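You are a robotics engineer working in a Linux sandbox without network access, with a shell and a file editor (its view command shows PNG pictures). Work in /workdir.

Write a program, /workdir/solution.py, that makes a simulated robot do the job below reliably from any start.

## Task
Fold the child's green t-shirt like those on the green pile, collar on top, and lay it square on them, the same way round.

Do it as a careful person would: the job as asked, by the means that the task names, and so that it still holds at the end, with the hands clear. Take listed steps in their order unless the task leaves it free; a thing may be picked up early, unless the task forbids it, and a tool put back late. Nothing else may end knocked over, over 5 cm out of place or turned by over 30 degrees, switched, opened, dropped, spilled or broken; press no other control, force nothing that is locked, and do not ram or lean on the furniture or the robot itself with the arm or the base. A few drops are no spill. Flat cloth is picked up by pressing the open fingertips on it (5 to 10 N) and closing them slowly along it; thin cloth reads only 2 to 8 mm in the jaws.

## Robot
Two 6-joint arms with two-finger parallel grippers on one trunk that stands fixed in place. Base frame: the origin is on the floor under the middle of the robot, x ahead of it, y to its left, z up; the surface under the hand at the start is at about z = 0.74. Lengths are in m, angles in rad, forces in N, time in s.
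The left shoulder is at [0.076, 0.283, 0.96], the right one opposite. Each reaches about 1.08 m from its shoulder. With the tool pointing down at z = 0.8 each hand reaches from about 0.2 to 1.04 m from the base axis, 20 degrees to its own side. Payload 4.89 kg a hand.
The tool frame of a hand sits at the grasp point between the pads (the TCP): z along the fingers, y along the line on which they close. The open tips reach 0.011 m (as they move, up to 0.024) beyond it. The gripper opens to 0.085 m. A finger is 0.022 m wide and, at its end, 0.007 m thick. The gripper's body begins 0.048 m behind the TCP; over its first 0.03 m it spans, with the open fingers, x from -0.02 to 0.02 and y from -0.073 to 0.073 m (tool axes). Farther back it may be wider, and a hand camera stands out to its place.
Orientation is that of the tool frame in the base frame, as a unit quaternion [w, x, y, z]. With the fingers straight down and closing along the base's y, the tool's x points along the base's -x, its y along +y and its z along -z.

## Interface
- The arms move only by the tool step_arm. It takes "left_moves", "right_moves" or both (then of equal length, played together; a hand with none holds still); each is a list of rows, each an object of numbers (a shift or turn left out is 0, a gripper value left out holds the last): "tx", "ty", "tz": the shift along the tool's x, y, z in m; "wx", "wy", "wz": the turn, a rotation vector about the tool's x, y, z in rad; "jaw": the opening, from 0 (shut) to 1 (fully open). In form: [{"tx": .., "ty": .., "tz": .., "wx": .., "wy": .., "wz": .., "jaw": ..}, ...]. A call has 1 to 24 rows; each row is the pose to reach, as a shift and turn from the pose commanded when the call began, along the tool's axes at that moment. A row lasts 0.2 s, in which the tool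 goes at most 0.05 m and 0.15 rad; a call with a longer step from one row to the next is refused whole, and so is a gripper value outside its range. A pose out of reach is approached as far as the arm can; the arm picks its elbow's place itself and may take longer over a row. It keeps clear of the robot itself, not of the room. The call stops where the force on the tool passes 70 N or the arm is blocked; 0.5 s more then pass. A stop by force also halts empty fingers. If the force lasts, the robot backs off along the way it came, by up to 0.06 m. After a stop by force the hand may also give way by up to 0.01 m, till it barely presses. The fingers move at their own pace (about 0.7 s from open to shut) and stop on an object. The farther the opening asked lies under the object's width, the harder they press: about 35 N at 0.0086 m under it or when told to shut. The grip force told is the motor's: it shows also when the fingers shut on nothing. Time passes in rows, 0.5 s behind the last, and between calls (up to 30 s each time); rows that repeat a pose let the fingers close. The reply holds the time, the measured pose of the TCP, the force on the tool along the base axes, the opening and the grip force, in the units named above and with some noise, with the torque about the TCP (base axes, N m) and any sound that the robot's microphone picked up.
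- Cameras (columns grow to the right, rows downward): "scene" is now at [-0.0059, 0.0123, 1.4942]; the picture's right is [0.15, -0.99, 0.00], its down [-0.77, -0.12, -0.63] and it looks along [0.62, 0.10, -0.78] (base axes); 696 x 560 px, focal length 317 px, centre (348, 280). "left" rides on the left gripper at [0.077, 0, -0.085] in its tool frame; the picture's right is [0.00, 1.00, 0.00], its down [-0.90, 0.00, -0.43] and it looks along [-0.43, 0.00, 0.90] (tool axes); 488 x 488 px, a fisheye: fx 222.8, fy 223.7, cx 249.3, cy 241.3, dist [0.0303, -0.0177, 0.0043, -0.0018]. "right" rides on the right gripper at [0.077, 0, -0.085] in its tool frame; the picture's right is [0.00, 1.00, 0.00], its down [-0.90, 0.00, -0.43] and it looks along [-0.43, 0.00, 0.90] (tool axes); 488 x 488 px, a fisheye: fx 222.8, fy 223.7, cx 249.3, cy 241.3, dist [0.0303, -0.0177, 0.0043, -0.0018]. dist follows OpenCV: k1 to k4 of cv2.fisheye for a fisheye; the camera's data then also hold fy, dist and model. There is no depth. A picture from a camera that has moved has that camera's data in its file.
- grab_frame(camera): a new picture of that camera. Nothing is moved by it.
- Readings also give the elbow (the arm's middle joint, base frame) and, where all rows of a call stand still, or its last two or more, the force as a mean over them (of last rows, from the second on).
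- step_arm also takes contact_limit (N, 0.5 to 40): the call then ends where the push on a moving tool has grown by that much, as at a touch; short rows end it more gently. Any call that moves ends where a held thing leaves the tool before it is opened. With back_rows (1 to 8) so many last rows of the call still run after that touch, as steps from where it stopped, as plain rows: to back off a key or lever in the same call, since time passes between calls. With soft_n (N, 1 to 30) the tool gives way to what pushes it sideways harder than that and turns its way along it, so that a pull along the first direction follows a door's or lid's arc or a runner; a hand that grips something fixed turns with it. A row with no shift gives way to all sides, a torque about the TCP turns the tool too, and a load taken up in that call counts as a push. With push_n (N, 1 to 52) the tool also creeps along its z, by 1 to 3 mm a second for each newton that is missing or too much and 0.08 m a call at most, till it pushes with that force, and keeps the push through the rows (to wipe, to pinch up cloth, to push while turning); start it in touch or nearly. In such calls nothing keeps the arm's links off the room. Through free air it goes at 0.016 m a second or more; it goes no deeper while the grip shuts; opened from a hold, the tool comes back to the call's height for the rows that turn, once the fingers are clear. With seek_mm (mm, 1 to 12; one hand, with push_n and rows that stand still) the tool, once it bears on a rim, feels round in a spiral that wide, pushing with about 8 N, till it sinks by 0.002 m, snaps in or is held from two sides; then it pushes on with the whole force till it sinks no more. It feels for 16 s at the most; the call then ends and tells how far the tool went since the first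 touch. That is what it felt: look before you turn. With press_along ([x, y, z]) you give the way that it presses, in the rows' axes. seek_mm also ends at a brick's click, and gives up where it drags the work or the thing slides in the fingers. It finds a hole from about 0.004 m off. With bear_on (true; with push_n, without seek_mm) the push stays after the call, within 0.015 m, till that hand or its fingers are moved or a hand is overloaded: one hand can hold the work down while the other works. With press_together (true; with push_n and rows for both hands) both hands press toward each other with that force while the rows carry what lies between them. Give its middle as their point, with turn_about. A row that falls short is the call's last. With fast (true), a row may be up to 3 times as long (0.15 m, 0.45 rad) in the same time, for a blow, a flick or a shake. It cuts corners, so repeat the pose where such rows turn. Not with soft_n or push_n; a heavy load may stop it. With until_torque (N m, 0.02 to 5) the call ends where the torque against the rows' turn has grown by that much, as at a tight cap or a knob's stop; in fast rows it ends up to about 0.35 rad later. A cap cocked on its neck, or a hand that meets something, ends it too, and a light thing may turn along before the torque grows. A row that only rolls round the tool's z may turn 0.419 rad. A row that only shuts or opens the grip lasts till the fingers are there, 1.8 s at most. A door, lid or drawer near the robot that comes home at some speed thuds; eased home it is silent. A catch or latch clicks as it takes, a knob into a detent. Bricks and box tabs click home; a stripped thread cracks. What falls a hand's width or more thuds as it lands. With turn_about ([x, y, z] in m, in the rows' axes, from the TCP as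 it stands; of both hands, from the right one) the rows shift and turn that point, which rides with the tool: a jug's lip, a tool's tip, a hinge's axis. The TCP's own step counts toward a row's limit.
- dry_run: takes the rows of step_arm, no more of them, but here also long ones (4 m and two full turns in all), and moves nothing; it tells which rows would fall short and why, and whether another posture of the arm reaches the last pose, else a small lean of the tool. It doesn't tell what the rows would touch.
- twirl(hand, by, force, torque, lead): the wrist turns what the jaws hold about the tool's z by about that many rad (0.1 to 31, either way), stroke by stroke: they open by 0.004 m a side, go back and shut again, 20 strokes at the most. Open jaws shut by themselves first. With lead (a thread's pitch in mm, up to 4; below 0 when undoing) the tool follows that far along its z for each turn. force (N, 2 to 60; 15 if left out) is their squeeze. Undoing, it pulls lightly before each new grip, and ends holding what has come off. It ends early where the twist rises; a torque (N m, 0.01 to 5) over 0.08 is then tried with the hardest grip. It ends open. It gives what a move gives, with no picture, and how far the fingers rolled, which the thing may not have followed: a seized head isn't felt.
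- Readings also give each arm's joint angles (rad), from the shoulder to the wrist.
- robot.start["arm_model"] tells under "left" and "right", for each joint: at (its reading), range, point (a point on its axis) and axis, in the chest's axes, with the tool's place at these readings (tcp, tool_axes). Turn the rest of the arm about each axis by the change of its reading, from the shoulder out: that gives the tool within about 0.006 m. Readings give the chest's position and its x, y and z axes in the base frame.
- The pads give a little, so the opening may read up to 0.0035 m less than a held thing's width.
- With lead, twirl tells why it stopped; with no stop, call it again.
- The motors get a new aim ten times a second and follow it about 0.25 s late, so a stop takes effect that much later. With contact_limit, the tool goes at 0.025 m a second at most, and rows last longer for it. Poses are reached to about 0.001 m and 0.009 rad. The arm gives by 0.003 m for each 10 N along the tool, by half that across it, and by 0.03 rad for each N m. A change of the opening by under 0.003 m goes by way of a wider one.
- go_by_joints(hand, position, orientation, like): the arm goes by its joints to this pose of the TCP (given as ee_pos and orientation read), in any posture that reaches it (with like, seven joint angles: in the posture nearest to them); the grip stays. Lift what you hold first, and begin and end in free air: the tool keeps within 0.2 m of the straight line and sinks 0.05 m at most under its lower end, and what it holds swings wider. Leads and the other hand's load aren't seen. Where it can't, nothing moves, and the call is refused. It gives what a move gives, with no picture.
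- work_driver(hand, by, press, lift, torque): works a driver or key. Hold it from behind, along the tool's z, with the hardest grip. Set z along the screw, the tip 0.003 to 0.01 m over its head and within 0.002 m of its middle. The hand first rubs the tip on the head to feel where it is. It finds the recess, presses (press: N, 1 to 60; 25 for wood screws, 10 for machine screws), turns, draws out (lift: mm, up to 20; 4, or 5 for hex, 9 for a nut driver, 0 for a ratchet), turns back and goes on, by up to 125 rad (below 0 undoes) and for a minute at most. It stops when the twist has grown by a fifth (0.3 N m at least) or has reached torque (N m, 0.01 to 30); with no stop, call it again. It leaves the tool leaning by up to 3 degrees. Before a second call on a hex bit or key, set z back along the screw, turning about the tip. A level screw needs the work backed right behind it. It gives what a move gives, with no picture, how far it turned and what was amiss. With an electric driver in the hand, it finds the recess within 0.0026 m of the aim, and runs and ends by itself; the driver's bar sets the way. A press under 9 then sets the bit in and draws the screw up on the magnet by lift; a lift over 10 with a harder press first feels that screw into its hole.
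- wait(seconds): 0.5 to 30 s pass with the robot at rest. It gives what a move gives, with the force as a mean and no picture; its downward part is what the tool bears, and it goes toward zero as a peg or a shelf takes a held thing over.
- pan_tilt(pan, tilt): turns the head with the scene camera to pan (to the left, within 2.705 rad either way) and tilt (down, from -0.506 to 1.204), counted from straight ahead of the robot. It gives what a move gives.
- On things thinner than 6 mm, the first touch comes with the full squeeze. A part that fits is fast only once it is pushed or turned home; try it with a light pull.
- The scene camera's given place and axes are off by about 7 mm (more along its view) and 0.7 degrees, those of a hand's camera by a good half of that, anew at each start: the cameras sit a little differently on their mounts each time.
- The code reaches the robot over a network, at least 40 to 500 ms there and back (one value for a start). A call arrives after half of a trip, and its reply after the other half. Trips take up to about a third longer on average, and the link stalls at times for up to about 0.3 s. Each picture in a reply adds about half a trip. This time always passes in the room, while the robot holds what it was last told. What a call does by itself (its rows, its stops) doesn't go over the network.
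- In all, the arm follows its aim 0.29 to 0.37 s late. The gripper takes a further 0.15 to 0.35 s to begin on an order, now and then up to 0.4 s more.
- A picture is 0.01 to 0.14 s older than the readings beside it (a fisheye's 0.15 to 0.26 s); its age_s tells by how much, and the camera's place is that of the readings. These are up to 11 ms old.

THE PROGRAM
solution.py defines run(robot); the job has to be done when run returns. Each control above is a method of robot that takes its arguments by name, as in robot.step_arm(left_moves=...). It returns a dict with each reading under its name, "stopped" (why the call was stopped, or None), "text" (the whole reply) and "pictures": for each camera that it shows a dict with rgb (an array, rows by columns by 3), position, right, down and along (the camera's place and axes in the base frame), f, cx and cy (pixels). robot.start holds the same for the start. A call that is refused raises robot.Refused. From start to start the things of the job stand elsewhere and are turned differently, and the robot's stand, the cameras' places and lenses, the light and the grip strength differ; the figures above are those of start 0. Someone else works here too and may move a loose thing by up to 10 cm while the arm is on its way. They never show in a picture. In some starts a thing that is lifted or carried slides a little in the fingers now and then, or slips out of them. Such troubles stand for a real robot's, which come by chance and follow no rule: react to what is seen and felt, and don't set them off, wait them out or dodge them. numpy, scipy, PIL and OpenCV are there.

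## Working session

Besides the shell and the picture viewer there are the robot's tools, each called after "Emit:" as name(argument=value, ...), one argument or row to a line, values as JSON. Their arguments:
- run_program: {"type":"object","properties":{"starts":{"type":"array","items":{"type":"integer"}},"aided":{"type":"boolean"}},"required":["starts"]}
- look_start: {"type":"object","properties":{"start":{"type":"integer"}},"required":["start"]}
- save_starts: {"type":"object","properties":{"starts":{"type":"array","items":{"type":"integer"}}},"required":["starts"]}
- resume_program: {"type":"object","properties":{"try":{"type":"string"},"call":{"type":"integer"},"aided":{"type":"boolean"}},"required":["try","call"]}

Start 0 reads:
time_s: 0.0
left_ee_pos: [0.5618, 0.3449, 1.0151]
left_orientation: [0.0, 0.0, 1.0, 0.0]
left_force: [0.5, -0.2, -0.2]
left_moment: [-0.05, 0.05, 0.02]
left_width: 0.0852
left_grasp_force: 0.0
left_joint angles: [-0.119, 0.044, 0.0, 1.859, 1.902, 1.571, -0.119]
left_elbow: [0.0785, 0.4125, 1.3851]
right_ee_pos: [0.5408, -0.1469, 1.0242]
right_orientation: [0.0, 0.0, 1.0, 0.0]
right_force: [-0.4, 0.0, 0.2]
right_moment: [-0.02, 0.0, -0.01]
right_width: 0.0853
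right_grasp_force: 0.1
right_joint angles: [0.272, 0.145, 0.0, 1.721, 1.868, 1.571, 0.272]
right_elbow: [0.1191, -0.3976, 1.3838]
chest position: [-0.0002, 0.0001, 0.9601]
chest axes: [[1.0, 0.0, 0.0], [0.0, 1.0, 0.0], [0.0, 0.0, 1.0]]
head pan, tilt: [0.154, 0.892]
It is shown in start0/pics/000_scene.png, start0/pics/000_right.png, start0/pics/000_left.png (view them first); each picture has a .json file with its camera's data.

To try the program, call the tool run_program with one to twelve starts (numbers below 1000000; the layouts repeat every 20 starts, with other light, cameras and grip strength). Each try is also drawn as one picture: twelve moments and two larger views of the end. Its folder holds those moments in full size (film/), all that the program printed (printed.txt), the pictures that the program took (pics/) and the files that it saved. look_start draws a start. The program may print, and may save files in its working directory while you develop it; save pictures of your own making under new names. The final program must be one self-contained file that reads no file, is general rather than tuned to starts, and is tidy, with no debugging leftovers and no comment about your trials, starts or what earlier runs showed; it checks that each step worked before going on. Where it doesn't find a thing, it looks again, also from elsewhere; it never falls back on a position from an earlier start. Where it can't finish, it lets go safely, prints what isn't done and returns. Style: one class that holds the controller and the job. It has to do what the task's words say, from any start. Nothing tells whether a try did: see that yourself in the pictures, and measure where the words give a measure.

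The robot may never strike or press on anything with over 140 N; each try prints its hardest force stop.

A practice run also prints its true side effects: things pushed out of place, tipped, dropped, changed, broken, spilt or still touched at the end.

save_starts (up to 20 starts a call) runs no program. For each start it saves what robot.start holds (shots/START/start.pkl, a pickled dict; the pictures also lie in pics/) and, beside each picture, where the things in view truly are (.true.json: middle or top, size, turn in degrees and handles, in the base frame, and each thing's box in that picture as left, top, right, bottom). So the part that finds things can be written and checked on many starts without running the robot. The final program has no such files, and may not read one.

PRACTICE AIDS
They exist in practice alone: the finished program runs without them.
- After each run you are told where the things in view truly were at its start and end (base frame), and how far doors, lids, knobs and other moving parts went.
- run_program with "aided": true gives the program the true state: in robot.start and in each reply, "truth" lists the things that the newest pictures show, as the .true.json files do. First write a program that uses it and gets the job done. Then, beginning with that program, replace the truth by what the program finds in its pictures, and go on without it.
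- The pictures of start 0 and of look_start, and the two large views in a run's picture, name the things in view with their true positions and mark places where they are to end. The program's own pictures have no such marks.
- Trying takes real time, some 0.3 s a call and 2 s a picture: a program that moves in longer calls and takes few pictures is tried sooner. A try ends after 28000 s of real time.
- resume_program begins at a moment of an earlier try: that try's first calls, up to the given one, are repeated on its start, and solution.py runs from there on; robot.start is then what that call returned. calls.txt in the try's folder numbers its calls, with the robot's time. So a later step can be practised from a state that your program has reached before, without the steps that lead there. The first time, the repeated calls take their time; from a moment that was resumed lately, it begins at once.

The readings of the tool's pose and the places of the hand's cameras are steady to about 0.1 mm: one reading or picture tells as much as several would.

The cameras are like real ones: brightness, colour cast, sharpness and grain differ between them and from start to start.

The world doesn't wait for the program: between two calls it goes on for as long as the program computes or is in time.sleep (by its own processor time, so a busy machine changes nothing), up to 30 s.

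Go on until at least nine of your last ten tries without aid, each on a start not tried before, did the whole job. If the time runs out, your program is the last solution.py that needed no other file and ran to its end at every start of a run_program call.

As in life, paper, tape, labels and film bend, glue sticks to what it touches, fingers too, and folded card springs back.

```bash
cd /workdir; ls -laR . | head -50; cat start0/pics/*.json; nproc; free -g; python3 -c "import numpy, scipy, cv2, PIL; print(numpy.__version__, scipy.__version__, cv2.__version__, PIL.__version__)"; pip list 2>/dev/null
```

```text
.:
total 16
drwxr-xr-x  4 agent agent 4096 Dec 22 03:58 .
drwxr-xr-x 22 root  root  4096 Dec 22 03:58 ..
drwxr-xr-x  2 agent agent 4096 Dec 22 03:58 pics
drwxr-xr-x  3 agent agent 4096 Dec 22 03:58 start0

./pics:
total 8
drwxr-xr-x 2 agent agent 4096 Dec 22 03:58 .
drwxr-xr-x 4 agent agent 4096 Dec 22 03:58 ..

./start0:
total 12
drwxr-xr-x 3 agent agent 4096 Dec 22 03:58 .
drwxr-xr-x 4 agent agent 4096 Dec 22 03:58 ..
drwxr-xr-x 2 agent agent 4096 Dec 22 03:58 pics

./start0/pics:
total 1076
drwxr-xr-x 2 agent agent   4096 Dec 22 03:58 .
drwxr-xr-x 3 agent agent   4096 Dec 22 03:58 ..
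-rw-r--r-- 1 agent agent    271 Jan  1  1970 000_left.json
-rw-r--r-- 1 agent agent 297991 Jan  1  1970 000_left.png
-rw-r--r-- 1 agent agent    270 Jan  1  1970 000_right.json
-rw-r--r-- 1 agent agent 284045 Jan  1  1970 000_right.png
-rw-r--r-- 1 agent agent    197 Jan  1  1970 000_scene.json
-rw-r--r-- 1 agent agent 494362 Jan  1  1970 000_scene.png
{"position": [0.4851, 0.346, 1.0997], "right": [0.0012, 1.0, 0.0013], "down": [0.9033, -0.0016, 0.4289], "along": [0.4289, 0.0006, -0.9033], "f": 222.8, "cx": 249.3, "cy": 241.3, "fy": 223.7, "dist": [0.0303, -0.0177, 0.0043, -0.0018], "model": "fisheye", "age_s": 0.213}{"position": [0.4638, -0.146, 1.1089], "right": [0.0008, 1.0, 0.0009], "down": [0.9033, -0.0011, 0.429], "along": [0.429, 0.0005, -0.9033], "f": 222.8, "cx": 249.3, "cy": 241.3, "fy": 223.7, "dist": [0.0303, -0.0177, 0.0043, -0.0018], "model": "fisheye", "age_s": 0.212}{"position": [-0.0059, 0.0123, 1.4942], "right": [0.1524, -0.9883, 0.0], "down": [-0.7697, -0.1187, -0.6273], "along": [0.62, 0.0956, -0.7788], "f": 317.0, "cx": 348.0, "cy": 280.0, "age_s": 0.033}2
               total        used        free      shared  buff/cache   available
Mem:               3           0           3           0           0           3
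Swap:              0           0           0
2.3.5 1.16.1 4.12.0 12.3.0
```

View /workdir/start0/pics/000_scene.png

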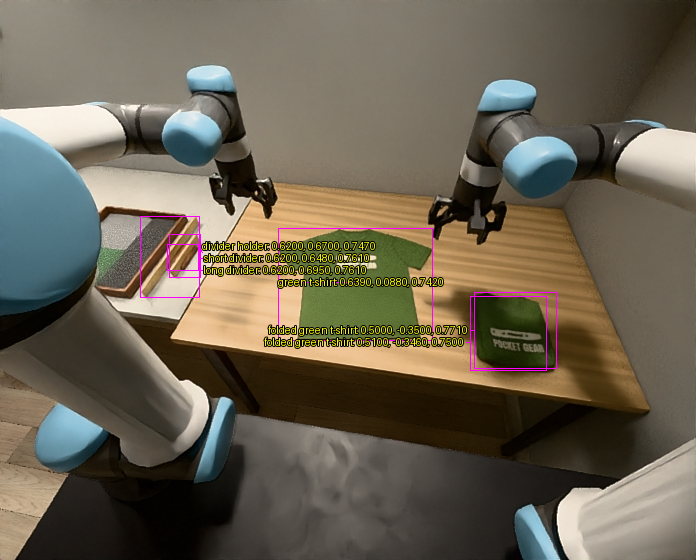

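View /workdir/start0/pics/000_left.png

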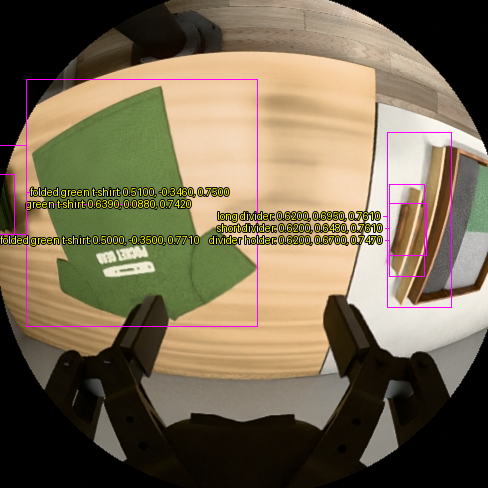

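View /workdir/start0/pics/000_right.png

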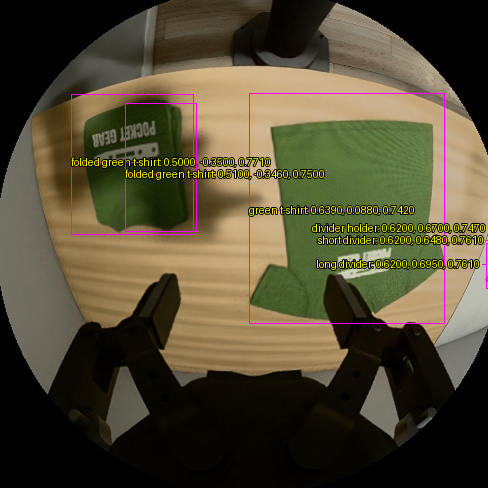

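Emit:
save_starts(
  starts=[0,1,2,3,4,5,6,7,8,9,10,11,12,13,14,15,16,17,18,19],
)

```text
shots/0: start.pkl, pics/000_scene.true.json, pics/000_right.true.json, pics/000_left.true.json
shots/1: start.pkl, pics/000_scene.true.json, pics/000_right.true.json, pics/000_left.true.json
shots/2: start.pkl, pics/000_scene.true.json, pics/000_right.true.json, pics/000_left.true.json
shots/3: start.pkl, pics/000_scene.true.json, pics/000_right.true.json, pics/000_left.true.json
shots/4: start.pkl, pics/000_scene.true.json, pics/000_right.true.json, pics/000_left.true.json
shots/5: start.pkl, pics/000_scene.true.json, pics/000_right.true.json, pics/000_left.true.json
shots/6: start.pkl, pics/000_scene.true.json, pics/000_right.true.json, pics/000_left.true.json
shots/7: start.pkl, pics/000_scene.true.json, pics/000_right.true.json, pics/000_left.true.json
shots/8: start.pkl, pics/000_scene.true.json, pics/000_right.true.json, pics/000_left.true.json
shots/9: start.pkl, pics/000_scene.true.json, pics/000_right.true.json, pics/000_left.true.json
shots/10: start.pkl, pics/000_scene.true.json, pics/000_right.true.json, pics/000_left.true.json
shots/11: start.pkl, pics/000_scene.true.json, pics/000_right.true.json, pics/000_left.true.json
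shots/12: start.pkl, pics/000_scene.true.json, pics/000_right.true.json, pics/000_left.true.json
shots/13: start.pkl, pics/000_scene.true.json, pics/000_right.true.json, pics/000_left.true.json
shots/14: start.pkl, pics/000_scene.true.json, pics/000_right.true.json, pics/000_left.true.json
shots/15: start.pkl, pics/000_scene.true.json, pics/000_right.true.json, pics/000_left.true.json
shots/16: start.pkl, pics/000_scene.true.json, pics/000_right.true.json, pics/000_left.true.json
shots/17: start.pkl, pics/000_scene.true.json, pics/000_right.true.json, pics/000_left.true.json
shots/18: start.pkl, pics/000_scene.true.json, pics/000_right.true.json, pics/000_left.true.json
shots/19: start.pkl, pics/000_scene.true.json, pics/000_right.true.json, pics/000_left.true.json
```

Emit:
look_start(
  start=1,
)

```text
time_s: 0.0
left_ee_pos: [0.6119, 0.1393, 0.9908]
left_orientation: [0.0, 0.0, 1.0, 0.0]
left_force: [-0.1, 0.2, 0.2]
left_moment: [0.01, 0.01, 0.0]
left_width: 0.0853
left_grasp_force: 0.2
left_joint angles: [0.251, 0.323, 0.0, 1.587, 1.909, 1.571, 0.253]
left_elbow: [0.1882, 0.3774, 1.3637]
right_ee_pos: [0.5975, -0.3168, 1.0005]
right_orientation: [0.0, 0.0, 1.0, 0.0]
right_force: [0.6, -0.1, 0.1]
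right_moment: [0.02, 0.01, 0.0]
right_width: 0.0855
right_grasp_force: 0.1
right_joint angles: [-0.058, 0.15, 0.0, 1.778, 1.93, 1.571, -0.058]
right_elbow: [0.1214, -0.4163, 1.3776]
chest position: [0.0001, 0.0, 0.9601]
chest axes: [[1.0, 0.0, 0.0], [0.0, 1.0, 0.0], [0.0, 0.0, 1.0]]
head pan, tilt: [-0.169, 1.002]
pictures: runs/002_start1/pics/000_scene.png, runs/002_start1/pics/000_right.png, runs/002_start1/pics/000_left.png
```

```bash
cd /workdir; ls shots/0 shots/0/pics; cat shots/0/pics/000_scene.true.json; echo; python3 -c "
import pickle
s=pickle.load(open('shots/0/start.pkl','rb'))
for k,v in s.items():
    if k=='pictures':
        for c,p in v.items(): print(c,{a:(b if a!='rgb' else b.shape) for a,b in p.items()})
    else: print(k,':',v)
"
python3 -c "
from PIL import Image
for part in range(2):
    W=Image.new('RGB',(4*522,3*420))
    for i in range(10):
        im=Image.open(f'shots/{part*10+i}/pics/000_scene.png').resize((522,420))
        W.paste(im,((i%4)*522,(i//4)*420))
    W.save(f'pics/all{part}.png')
"
```

```text
shots/0:
pics
start.pkl

shots/0/pics:
000_left.json
000_left.png
000_left.true.json
000_right.json
000_right.png
000_right.true.json
000_scene.json
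000_scene.png
000_scene.true.json
{"time_s": 0.0, "things": [{"name": "green t-shirt", "centre": [0.639, 0.088, 0.742], "corners": [[0.382, 0.212, 0.742], [0.44, -0.116, 0.742], [0.795, -0.141, 0.743], [0.708, 0.356, 0.743]], "top_z": 0.748, "own_corners": [[0.382, 0.212, 0.742], [0.44, -0.116, 0.742], [0.795, -0.141, 0.743], [0.708, 0.356, 0.743]], "lies_open": 1.0, "neck": [0.839, 0.123, 0.742], "box": [278, 228, 432, 340]}, {"name": "folded green t-shirt", "centre": [0.5, -0.35, 0.771], "size": [0.189, 0.229, 0.021], "yaw": -89.0, "tilt": 0, "foot_top_z": [0.761, 0.782], "box": [474, 292, 556, 368]}, {"name": "folded green t-shirt", "centre": [0.51, -0.346, 0.75], "size": [0.189, 0.229, 0.021], "yaw": -91.0, "tilt": 0, "foot_top_z": [0.738, 0.762], "box": [470, 296, 546, 370]}, {"name": "short divider", "centre": [0.62, 0.648, 0.761], "size": [0.169, 0.006, 0.032], "yaw": 0.0, "tilt": 0, "foot_top_z": [0.745, 0.777], "box": [169, 234, 200, 277]}, {"name": "divider holder", "centre": [0.62, 0.67, 0.747], "size": [0.1, 0.07, 0.015], "yaw": 0.0, "tilt": 0, "foot_top_z": [0.74, 0.755], "box": [167, 244, 198, 270]}, {"name": "long divider", "centre": [0.62, 0.695, 0.761], "size": [0.342, 0.012, 0.032], "yaw": 0.0, "tilt": 0, "foot_top_z": [0.745, 0.777], "box": [140, 216, 199, 297]}]}
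stopped : None
text : time_s: 0.0
left_ee_pos: [0.5618, 0.3449, 1.0151]
left_orientation: [0.0, 0.0, 1.0, 0.0]
left_force: [0.5, -0.2, -0.2]
left_moment: [-0.05, 0.05, 0.02]
left_width: 0.0852
left_grasp_force: 0.0
left_joint angles: [-0.119, 0.044, 0.0, 1.859, 1.902, 1.571, -0.119]
left_elbow: [0.0785, 0.4125, 1.3851]
right_ee_pos: [0.5408, -0.1469, 1.0242]
right_orientation: [0.0, 0.0, 1.0, 0.0]
right_force: [-0.4, 0.0, 0.2]
right_moment: [-0.02, 0.0, -0.01]
right_width: 0.0853
right_grasp_force: 0.1
right_joint angles: [0.272, 0.145, 0.0, 1.721, 1.868, 1.571, 0.272]
right_elbow: [0.1191, -0.3976, 1.3838]
chest position: [-0.0002, 0.0001, 0.9601]
chest axes: [[1.0, 0.0, 0.0], [0.0, 1.0, 0.0], [0.0, 0.0, 1.0]]
head pan, tilt: [0.154, 0.892]
time_s : 0.0
left_ee_pos : [0.5618, 0.3449, 1.0151]
left_orientation : [0.0, 0.0, 1.0, 0.0]
left_force : [0.5, -0.2, -0.2]
left_moment : [-0.05, 0.05, 0.02]
left_width : 0.0852
left_grasp_force : 0.0
left_joint angles : [-0.119, 0.044, 0.0, 1.859, 1.902, 1.571, -0.119]
left_elbow : [0.0785, 0.4125, 1.3851]
right_ee_pos : [0.5408, -0.1469, 1.0242]
right_orientation : [0.0, 0.0, 1.0, 0.0]
right_force : [-0.4, 0.0, 0.2]
right_moment : [-0.02, 0.0, -0.01]
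right_width : 0.0853
right_grasp_force : 0.1
right_joint angles : [0.272, 0.145, 0.0, 1.721, 1.868, 1.571, 0.272]
right_elbow : [0.1191, -0.3976, 1.3838]
chest position : [-0.0002, 0.0001, 0.9601]
chest axes : [[1.0, 0.0, 0.0], [0.0, 1.0, 0.0], [0.0, 0.0, 1.0]]
head pan, tilt : [0.154, 0.892]
scene {'position': array([-0.0059,  0.0123,  1.4942]), 'right': array([ 0.1524, -0.9883,  0.    ]), 'down': array([-0.7697, -0.1187, -0.6273]), 'along': array([ 0.62  ,  0.0956, -0.7788]), 'f': 317.0, 'cx': 348.0, 'cy': 280.0, 'age_s': 0.033, 'rgb': (560, 696, 3)}
right {'position': array([ 0.4638, -0.146 ,  1.1089]), 'right': array([8.e-04, 1.e+00, 9.e-04]), 'down': array([ 0.9033, -0.0011,  0.429 ]), 'along': array([ 4.290e-01,  5.000e-04, -9.033e-01]), 'f': 222.8, 'cx': 249.3, 'cy': 241.3, 'fy': 223.7, 'dist': array([ 0.0303, -0.0177,  0.0043, -0.0018]), 'model': 'fisheye', 'age_s': 0.212, 'rgb': (488, 488, 3)}
left {'position': array([0.4851, 0.346 , 1.0997]), 'right': array([0.0012, 1.    , 0.0013]), 'down': array([ 0.9033, -0.0016,  0.4289]), 'along': array([ 4.289e-01,  6.000e-04, -9.033e-01]), 'f': 222.8, 'cx': 249.3, 'cy': 241.3, 'fy': 223.7, 'dist': array([ 0.0303, -0.0177,  0.0043, -0.0018]), 'model': 'fisheye', 'age_s': 0.213, 'rgb': (488, 488, 3)}
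arm_model : {'left': {'at': [-0.11886, 0.04363, 0.0, 1.8579, 1.90171, 1.5708, -0.11868], 'range': [[-2.96706, 2.96706], [-1.65806, 1.95477], [0.0, 0.0], [0.03491, 2.86234], [-1.15192, 4.76475], [-2.96706, 2.96706], [-3.05433, 3.05433]], 'point': [[0.06, 0.42, 0.0], [0.0764, 0.283, 0.0], [0.0764, 0.283, 0.0], [0.0793, 0.4152, 0.4246], [0.4474, 0.4592, 0.2973], [0.4624, 0.3331, 0.2973], [0.5617, 0.3449, 0.1973]], 'axis': [[0.0, 0.0, -1.0], [-0.1185, 0.993, 0.0], [0.0, 0.0, 0.0], [-0.1185, 0.993, 0.0], [0.1185, -0.993, 0.0], [0.993, 0.1185, 0.0001], [-0.0001, 0.0, 1.0]], 'slides': [False, False, False, False, False, False, False], 'tcp': [0.5618, 0.3449, 0.0552], 'tool_axes': [[-1.0, 0.0, -0.0001], [0.0, 1.0, 0.0], [0.0001, 0.0, -1.0]]}, 'right': {'at': [0.27157, 0.14539, 0.0, 1.72159, 1.86715, 1.5708, 0.2714], 'range': [[-2.96706, 2.96706], [-1.65806, 1.95477], [0.0, 0.0], [0.03491, 2.86234], [-1.15192, 4.76475], [-2.96706, 2.96706], [-3.05433, 3.05433]], 'point': [[0.06, -0.42, 0.0], [0.023, -0.2871, 0.0], [0.023, -0.2871, 0.0], [0.1174, -0.3968, 0.4205], [0.4786, -0.2962, 0.3061], [0.4446, -0.1739, 0.3061], [0.5409, -0.147, 0.2061]], 'axis': [[0.0, 0.0, 1.0], [-0.2682, 0.9634, 0.0], [0.0, 0.0, 0.0], [-0.2682, 0.9634, 0.0], [0.2682, -0.9634, 0.0], [-0.9634, -0.2682, -0.0002], [0.0002, 0.0001, -1.0]], 'slides': [False, False, False, False, False, False, False], 'tcp': [0.5409, -0.147, 0.0641], 'tool_axes': [[-1.0, -0.0001, -0.0002], [-0.0001, 1.0, 0.0001], [0.0002, 0.0001, -1.0]]}}
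```

View /workdir/pics/all0.png

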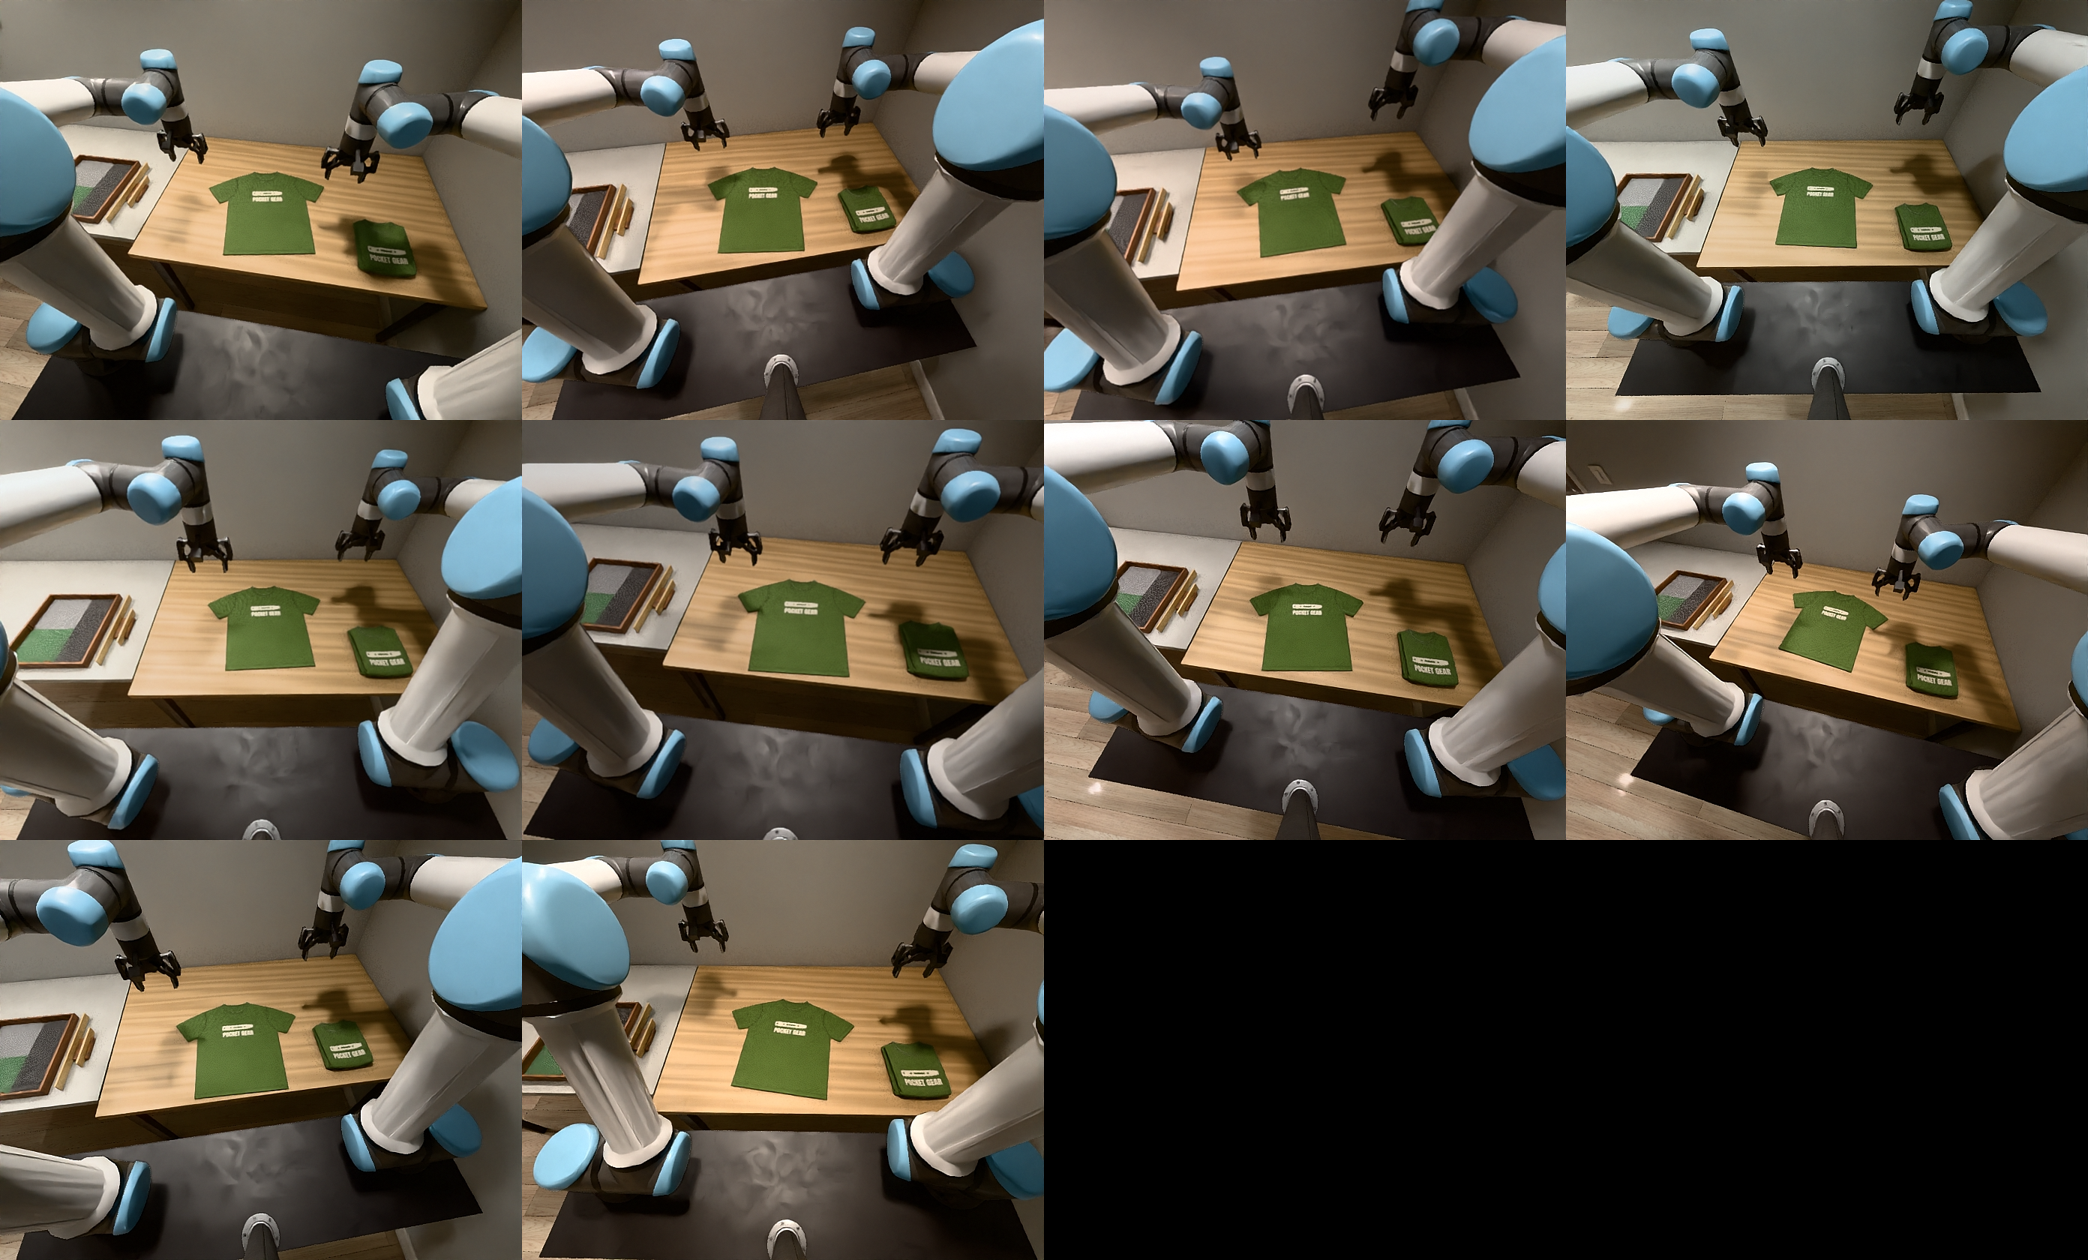

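View /workdir/pics/all1.png

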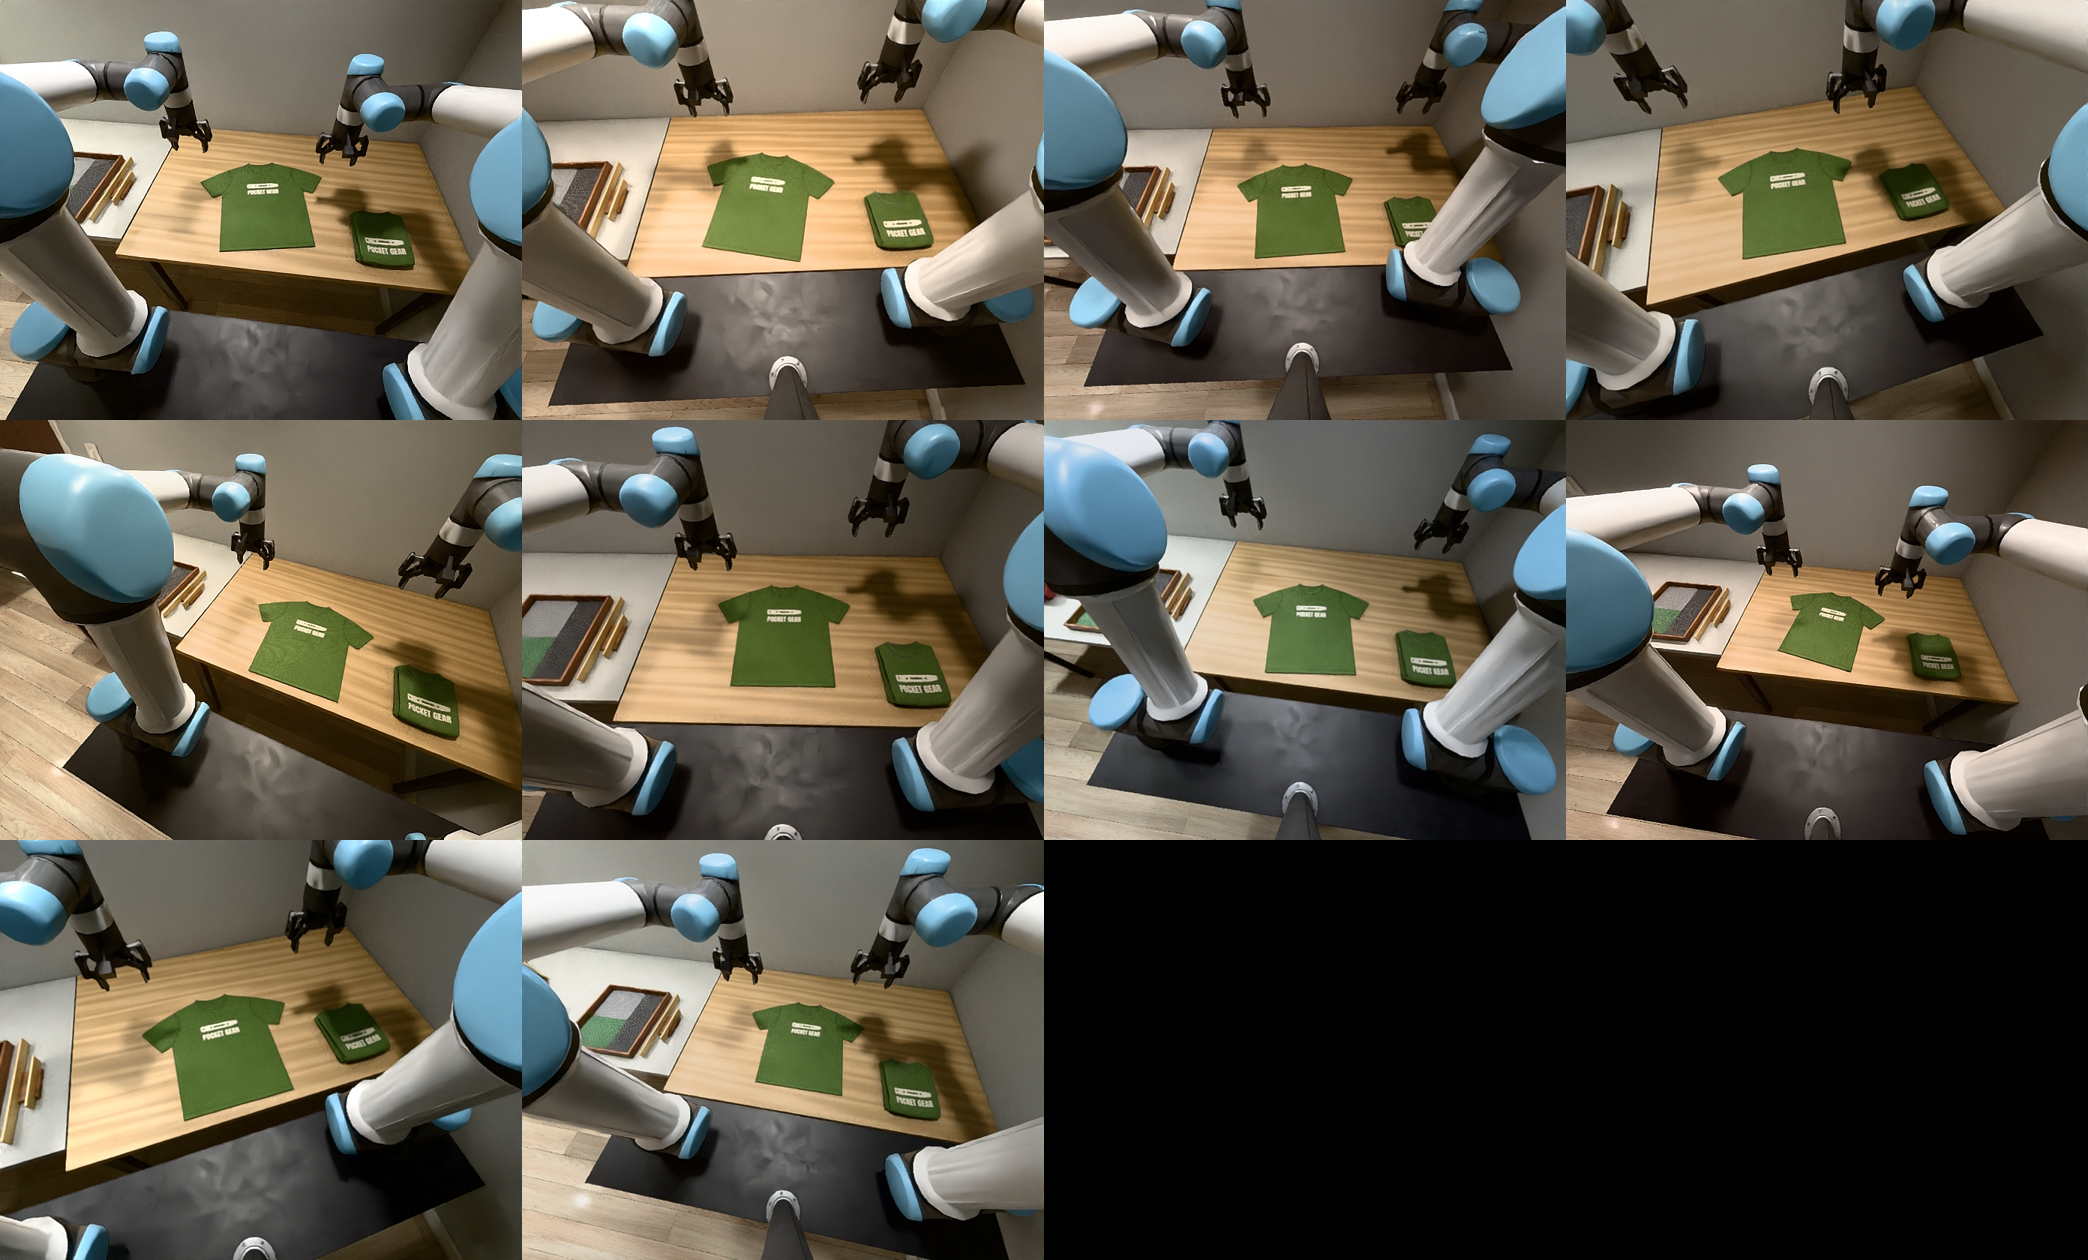

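```bash
cd /workdir; cat > geo.py <<'EOF'
import numpy as np, cv2
def project(p, P):
    d = P - np.asarray(p['position'])
    x, y, z = d @ np.asarray(p['right']), d @ np.asarray(p['down']), d @ np.asarray(p['along'])
    if p.get('model') == 'fisheye':
        r = np.hypot(x, y) + 1e-12
        th = np.arctan2(r, z); k = p['dist']
        td = th * (1 + k[0]*th**2 + k[1]*th**4 + k[2]*th**6 + k[3]*th**8)
        u, v = p['cx'] + p['f']*td*x/r, p['cy'] + p['fy']*td*y/r
        bad = th > 1.2
    else:
        u, v = p['cx'] + p['f']*x/z, p['cy'] + p['f']*y/z
        bad = z < 0.01
    return np.where(bad, -99, u), np.where(bad, -99, v)
def top(p, z=0.742, x0=0.25, x1=1.0, y0=-0.65, y1=0.5, res=0.001):
    xs = np.arange(x1, x0, -res); ys = np.arange(y1, y0, -res)
    X, Y = np.meshgrid(xs, ys, indexing='ij')
    u, v = project(p, np.stack([X, Y, np.full_like(X, z)], -1))
    return cv2.remap(np.ascontiguousarray(p['rgb']), u.astype('f4'), v.astype('f4'), cv2.INTER_CUBIC)
def load(png):
    import json
    from PIL import Image
    p = json.load(open(png[:-4] + '.json')); p['rgb'] = np.array(Image.open(png).convert('RGB')); return p
EOF
python3 -c "
import json,numpy as np,pickle
for i in range(20):
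    t=json.load(open(f'shots/{i}/pics/000_scene.true.json'))['things']
    s=t[0]; c=np.array(s['corners']); 
    h=(c[0]+c[1])/2; d=np.array(s['neck'])-h
    print(i,s['name'],s['centre'],'len %.3f yaw %.1f'%(np.linalg.norm(d),np.degrees(np.arctan2(d[1],d[0]))),'hem %.3f'%np.linalg.norm(c[0]-c[1]),'slv %.3f'%np.linalg.norm(c[2]-c[3]),[ (x['centre'],x['size'],x['yaw']) for x in t if x['name'].startswith('folded')])
import geo
from PIL import Image
s=pickle.load(open('shots/0/start.pkl','rb'))
a=np.vstack([geo.top(s['pictures'][c]) for c in ('scene','right')])
Image.fromarray(a).save('pics/top0.png')
"
```

```text
0 green t-shirt [0.639, 0.088, 0.742] len 0.435 yaw 9.9 hem 0.333 slv 0.505 [([0.5, -0.35, 0.771], [0.189, 0.229, 0.021], -89.0), ([0.51, -0.346, 0.75], [0.189, 0.229, 0.021], -91.0)]
1 green t-shirt [0.51, -0.017, 0.742] len 0.335 yaw 30.9 hem 0.356 slv 0.357 [([0.4, -0.45, 0.771], [0.189, 0.229, 0.021], -89.0), ([0.41, -0.446, 0.75], [0.189, 0.229, 0.021], -91.0)]
2 green t-shirt [0.554, -0.041, 0.742] len 0.434 yaw 1.9 hem 0.333 slv 0.504 [([0.4, -0.5, 0.771], [0.189, 0.229, 0.021], -89.0), ([0.41, -0.496, 0.75], [0.189, 0.229, 0.021], -91.0)]
3 green t-shirt [0.547, 0.035, 0.742] len 0.335 yaw 35.6 hem 0.357 slv 0.356 [([0.4, -0.4, 0.771], [0.189, 0.229, 0.021], -89.0), ([0.41, -0.395, 0.75], [0.189, 0.229, 0.021], -91.0)]
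4 green t-shirt [0.613, -0.026, 0.742] len 0.434 yaw 2.7 hem 0.333 slv 0.505 [([0.45, -0.45, 0.771], [0.189, 0.229, 0.021], -89.0), ([0.46, -0.445, 0.75], [0.189, 0.229, 0.021], -91.0)]
5 green t-shirt [0.587, 0.008, 0.742] len 0.435 yaw 3.0 hem 0.333 slv 0.505 [([0.5, -0.45, 0.771], [0.189, 0.229, 0.021], -89.0), ([0.51, -0.446, 0.75], [0.189, 0.229, 0.021], -91.0)]
6 green t-shirt [0.508, 0.068, 0.742] len 0.434 yaw 8.4 hem 0.334 slv 0.501 [([0.4, -0.4, 0.771], [0.189, 0.229, 0.021], -89.0), ([0.41, -0.396, 0.75], [0.189, 0.229, 0.021], -91.0)]
7 green t-shirt [0.609, 0.144, 0.742] len 0.335 yaw 32.1 hem 0.356 slv 0.357 [([0.45, -0.3, 0.771], [0.189, 0.229, 0.021], -89.0), ([0.46, -0.296, 0.75], [0.189, 0.229, 0.021], -91.0)]
8 green t-shirt [0.53, 0.006, 0.742] len 0.434 yaw -1.4 hem 0.333 slv 0.504 [([0.45, -0.4, 0.771], [0.189, 0.229, 0.021], -89.0), ([0.46, -0.396, 0.75], [0.189, 0.229, 0.021], -91.0)]
9 green t-shirt [0.535, -0.001, 0.742] len 0.335 yaw 30.4 hem 0.357 slv 0.357 [([0.4, -0.45, 0.771], [0.189, 0.229, 0.021], -89.0), ([0.41, -0.446, 0.75], [0.189, 0.229, 0.021], -91.0)]
10 green t-shirt [0.642, 0.077, 0.742] len 0.434 yaw 10.2 hem 0.333 slv 0.505 [([0.5, -0.349, 0.771], [0.189, 0.229, 0.021], -89.0), ([0.51, -0.345, 0.75], [0.189, 0.229, 0.021], -91.0)]
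11 green t-shirt [0.473, 0.063, 0.742] len 0.335 yaw 27.1 hem 0.357 slv 0.357 [([0.35, -0.4, 0.771], [0.189, 0.229, 0.021], -89.0), ([0.36, -0.396, 0.75], [0.189, 0.229, 0.021], -91.0)]
12 green t-shirt [0.458, 0.01, 0.742] len 0.434 yaw 2.7 hem 0.333 slv 0.505 [([0.35, -0.45, 0.771], [0.189, 0.229, 0.021], -89.0), ([0.36, -0.446, 0.75], [0.189, 0.229, 0.021], -91.0)]
13 green t-shirt [0.515, -0.014, 0.742] len 0.335 yaw 33.4 hem 0.357 slv 0.357 [([0.4, -0.45, 0.771], [0.189, 0.229, 0.021], -89.0), ([0.41, -0.446, 0.75], [0.189, 0.229, 0.021], -91.0)]
14 green t-shirt [0.599, 0.085, 0.742] len 0.435 yaw 1.8 hem 0.332 slv 0.504 [([0.5, -0.35, 0.771], [0.189, 0.229, 0.021], -89.0), ([0.51, -0.346, 0.75], [0.189, 0.229, 0.021], -91.0)]
15 green t-shirt [0.531, 0.01, 0.742] len 0.435 yaw 0.3 hem 0.333 slv 0.504 [([0.35, -0.4, 0.771], [0.189, 0.229, 0.021], -89.0), ([0.36, -0.396, 0.75], [0.189, 0.229, 0.021], -91.0)]
16 green t-shirt [0.511, 0.04, 0.742] len 0.434 yaw 6.0 hem 0.333 slv 0.505 [([0.4, -0.4, 0.771], [0.189, 0.229, 0.021], -89.0), ([0.41, -0.396, 0.75], [0.189, 0.229, 0.021], -91.0)]
17 green t-shirt [0.641, 0.063, 0.742] len 0.335 yaw 27.4 hem 0.357 slv 0.356 [([0.5, -0.4, 0.771], [0.189, 0.229, 0.021], -89.0), ([0.51, -0.396, 0.75], [0.189, 0.229, 0.021], -91.0)]
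18 green t-shirt [0.5, -0.074, 0.742] len 0.434 yaw -1.0 hem 0.333 slv 0.504 [([0.4, -0.5, 0.771], [0.189, 0.229, 0.021], -89.0), ([0.41, -0.496, 0.75], [0.189, 0.229, 0.021], -91.0)]
19 green t-shirt [0.509, 0.007, 0.742] len 0.434 yaw 0.3 hem 0.333 slv 0.505 [([0.35, -0.4, 0.771], [0.189, 0.229, 0.021], -89.0), ([0.36, -0.396, 0.75], [0.189, 0.229, 0.021], -91.0)]
```

View /workdir/pics/top0.png

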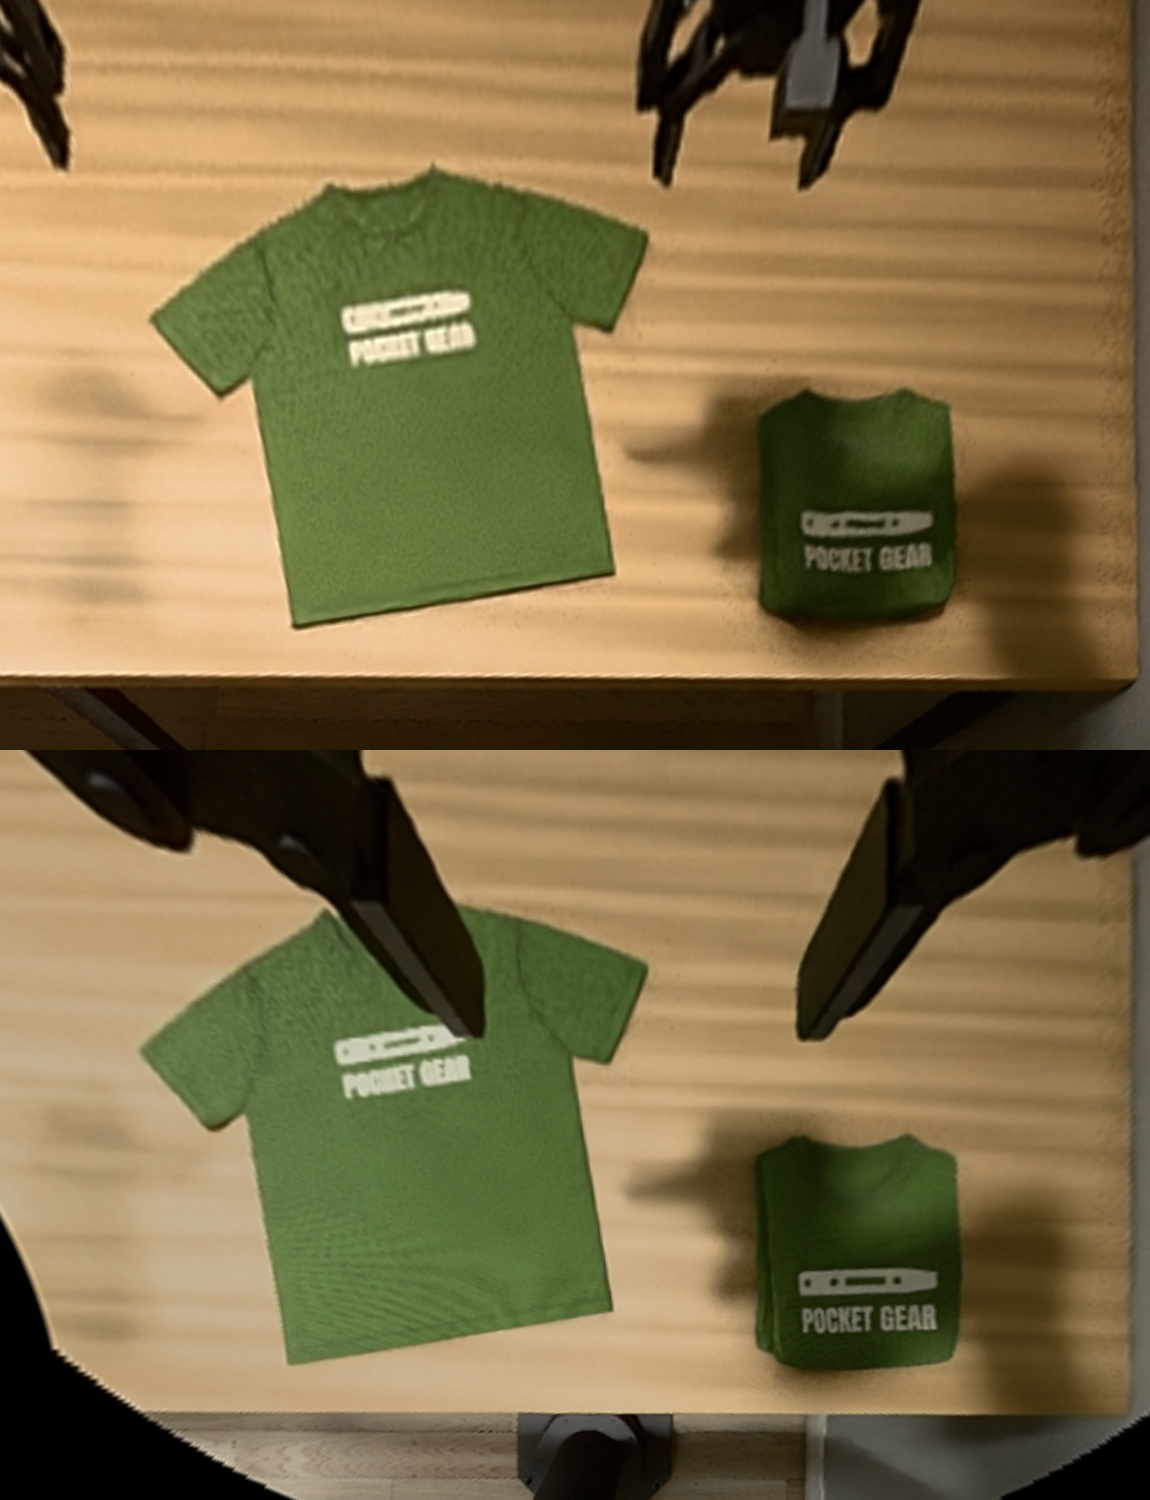

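```bash
cd /workdir; cat > base.py <<'EOF'
import time
import numpy as np, cv2
from scipy.spatial.transform import Rotation as Rot, Slerp

HANDS = ("left", "right")
def down(yaw):
    return Rot.from_euler("z", yaw) * Rot.from_quat([0, 1, 0, 0])

class Base:
    def __init__(self, robot):
        self.robot = robot
        self.state = robot.start
        self.t0 = time.time()
    def pos(self, h): return np.array(self.state[h + "_ee_pos"], float)
    def rot(self, h):
        w, x, y, z = self.state[h + "_orientation"]
        return Rot.from_quat([x, y, z, w])
    def log(self, tag):
        s = self.state
        print("%s t=%.1f real=%.0f stop=%s" % (tag, s["time_s"], time.time() - self.t0, s["stopped"]),
              *["| %s %s F%s w%.4f g%.1f" % (h[0], s[h + "_ee_pos"], s[h + "_force"], s[h + "_width"], s[h + "_grasp_force"]) for h in HANDS], flush=True)
    def rows(self, h, poses):
        p0, r0 = self.pos(h), self.rot(h)
        out = []
        for p, r, jaw in poses:
            t = r0.inv().apply(p - p0); w = (r0.inv() * r).as_rotvec()
            row = dict(zip(("tx", "ty", "tz", "wx", "wy", "wz"), map(float, [*t, *w])))
            if jaw is not None: row["jaw"] = float(jaw)
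            out.append(row)
        return out
    def play(self, paths, **kw):
        n = len(next(iter(paths.values())))
        for i in range(0, n, 24):
            self.state = self.robot.step_arm(**{h + "_moves": self.rows(h, p[i:i + 24]) for h, p in paths.items()}, **kw)
            if self.state["stopped"]:
                print("STOP", self.state["stopped"]); return False
        return True
    def move(self, goals, step=0.045, jaw=None, **kw):
        """goals: hand -> list of (pos, rot or None)"""
        cur = {h: (self.pos(h), self.rot(h)) for h in goals}
        paths = {h: [] for h in goals}
        for k in range(len(next(iter(goals.values())))):
            nxt = {h: (np.array(g[k][0], float), g[k][1] if g[k][1] is not None else cur[h][1]) for h, g in goals.items()}
            st = step[k] if isinstance(step, (list, tuple)) else step
            n = max(max(np.linalg.norm(nxt[h][0] - cur[h][0]) / st, (cur[h][1].inv() * nxt[h][1]).magnitude() / 0.135) for h in goals)
            n = max(1, int(np.ceil(n)))
            for h in goals:
                dw = (cur[h][1].inv() * nxt[h][1]).as_rotvec()
                for i in range(1, n + 1):
                    paths[h].append((cur[h][0] + (nxt[h][0] - cur[h][0]) * i / n, cur[h][1] * Rot.from_rotvec(dw * i / n), jaw))
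            cur = nxt
        return self.play(paths, **kw)
    def snap(self, *cams):
        out = []
        for c in cams:
            r = self.robot.grab_frame(camera=c)
            out.append(r["pictures"][c])
            if "truth" in r: print("  truth", [t for t in r["truth"] if t["name"] == "green t-shirt"])
        return out
EOF
cat > e1.py <<'EOF'
def run(robot):
    b = Base(robot)
    tr = robot.start["truth"]; print(tr)
    s = [t for t in tr if t["name"] == "green t-shirt"][0]
    c = np.array(s["corners"]); hem = (c[0] + c[1]) / 2; u = np.array(s["neck"]) - hem; u[2] = 0; u /= np.linalg.norm(u)
    v = np.array([-u[1], u[0], 0]); yaw = np.arctan2(u[1], u[0]); Z = np.array([0, 0, 1.])
    hem[2] = 0.74
    P = {"left": hem + u * 0.39 + v * 0.095, "right": hem + u * 0.04 + v * 0.095}
    R = down(yaw)
    b.move({h: [(P[h] + Z * 0.12, R), (P[h] + Z * 0.035, R)] for h in P}, jaw=0.5); b.log("above")
    print(b.state["text"]); print(b.state["pictures"].keys())
    b.snap("scene", "left", "right")
    b.state = robot.step_arm(left_moves=[{}] * 6, right_moves=[{}] * 6, push_n=7); b.log("press"); print(b.state["text"])
    rows = [{"jaw": float(j)} for j in np.linspace(0.45, 0, 10)] + [{"jaw": 0}] * 3
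    b.state = robot.step_arm(left_moves=rows, right_moves=rows, push_n=7); b.log("close"); print(b.state["text"])
    b.snap("scene", "left", "right")
    b.move({h: [(P[h] + Z * 0.08, R)] for h in P}, step=0.02); b.log("lift")
    b.snap("scene", "left", "right")
    b.move({h: [(P[h] + Z * 0.21 - v * 0.05, R)] for h in P}, step=0.02); b.log("lift2")
    b.snap("scene", "left", "right")
    b.move({h: [(P[h] + Z * 0.11 + v * 0.02, R)] for h in P}, step=0.02); b.log("lay1")
    b.snap("scene")
    b.move({h: [(P[h] + Z * 0.032 + v * 0.08, R)] for h in P}, step=0.02); b.log("lay2")
    b.snap("scene")
    b.move({h: [(b.pos(h), R)] * 4 for h in P}, jaw=0.4); b.log("open")
    b.move({h: [(b.pos(h) + Z * 0.2, R)] for h in P}); b.log("up")
    b.snap("scene", "left", "right")
EOF
cat base.py e1.py > solution.py
```

```text
(no output)
```

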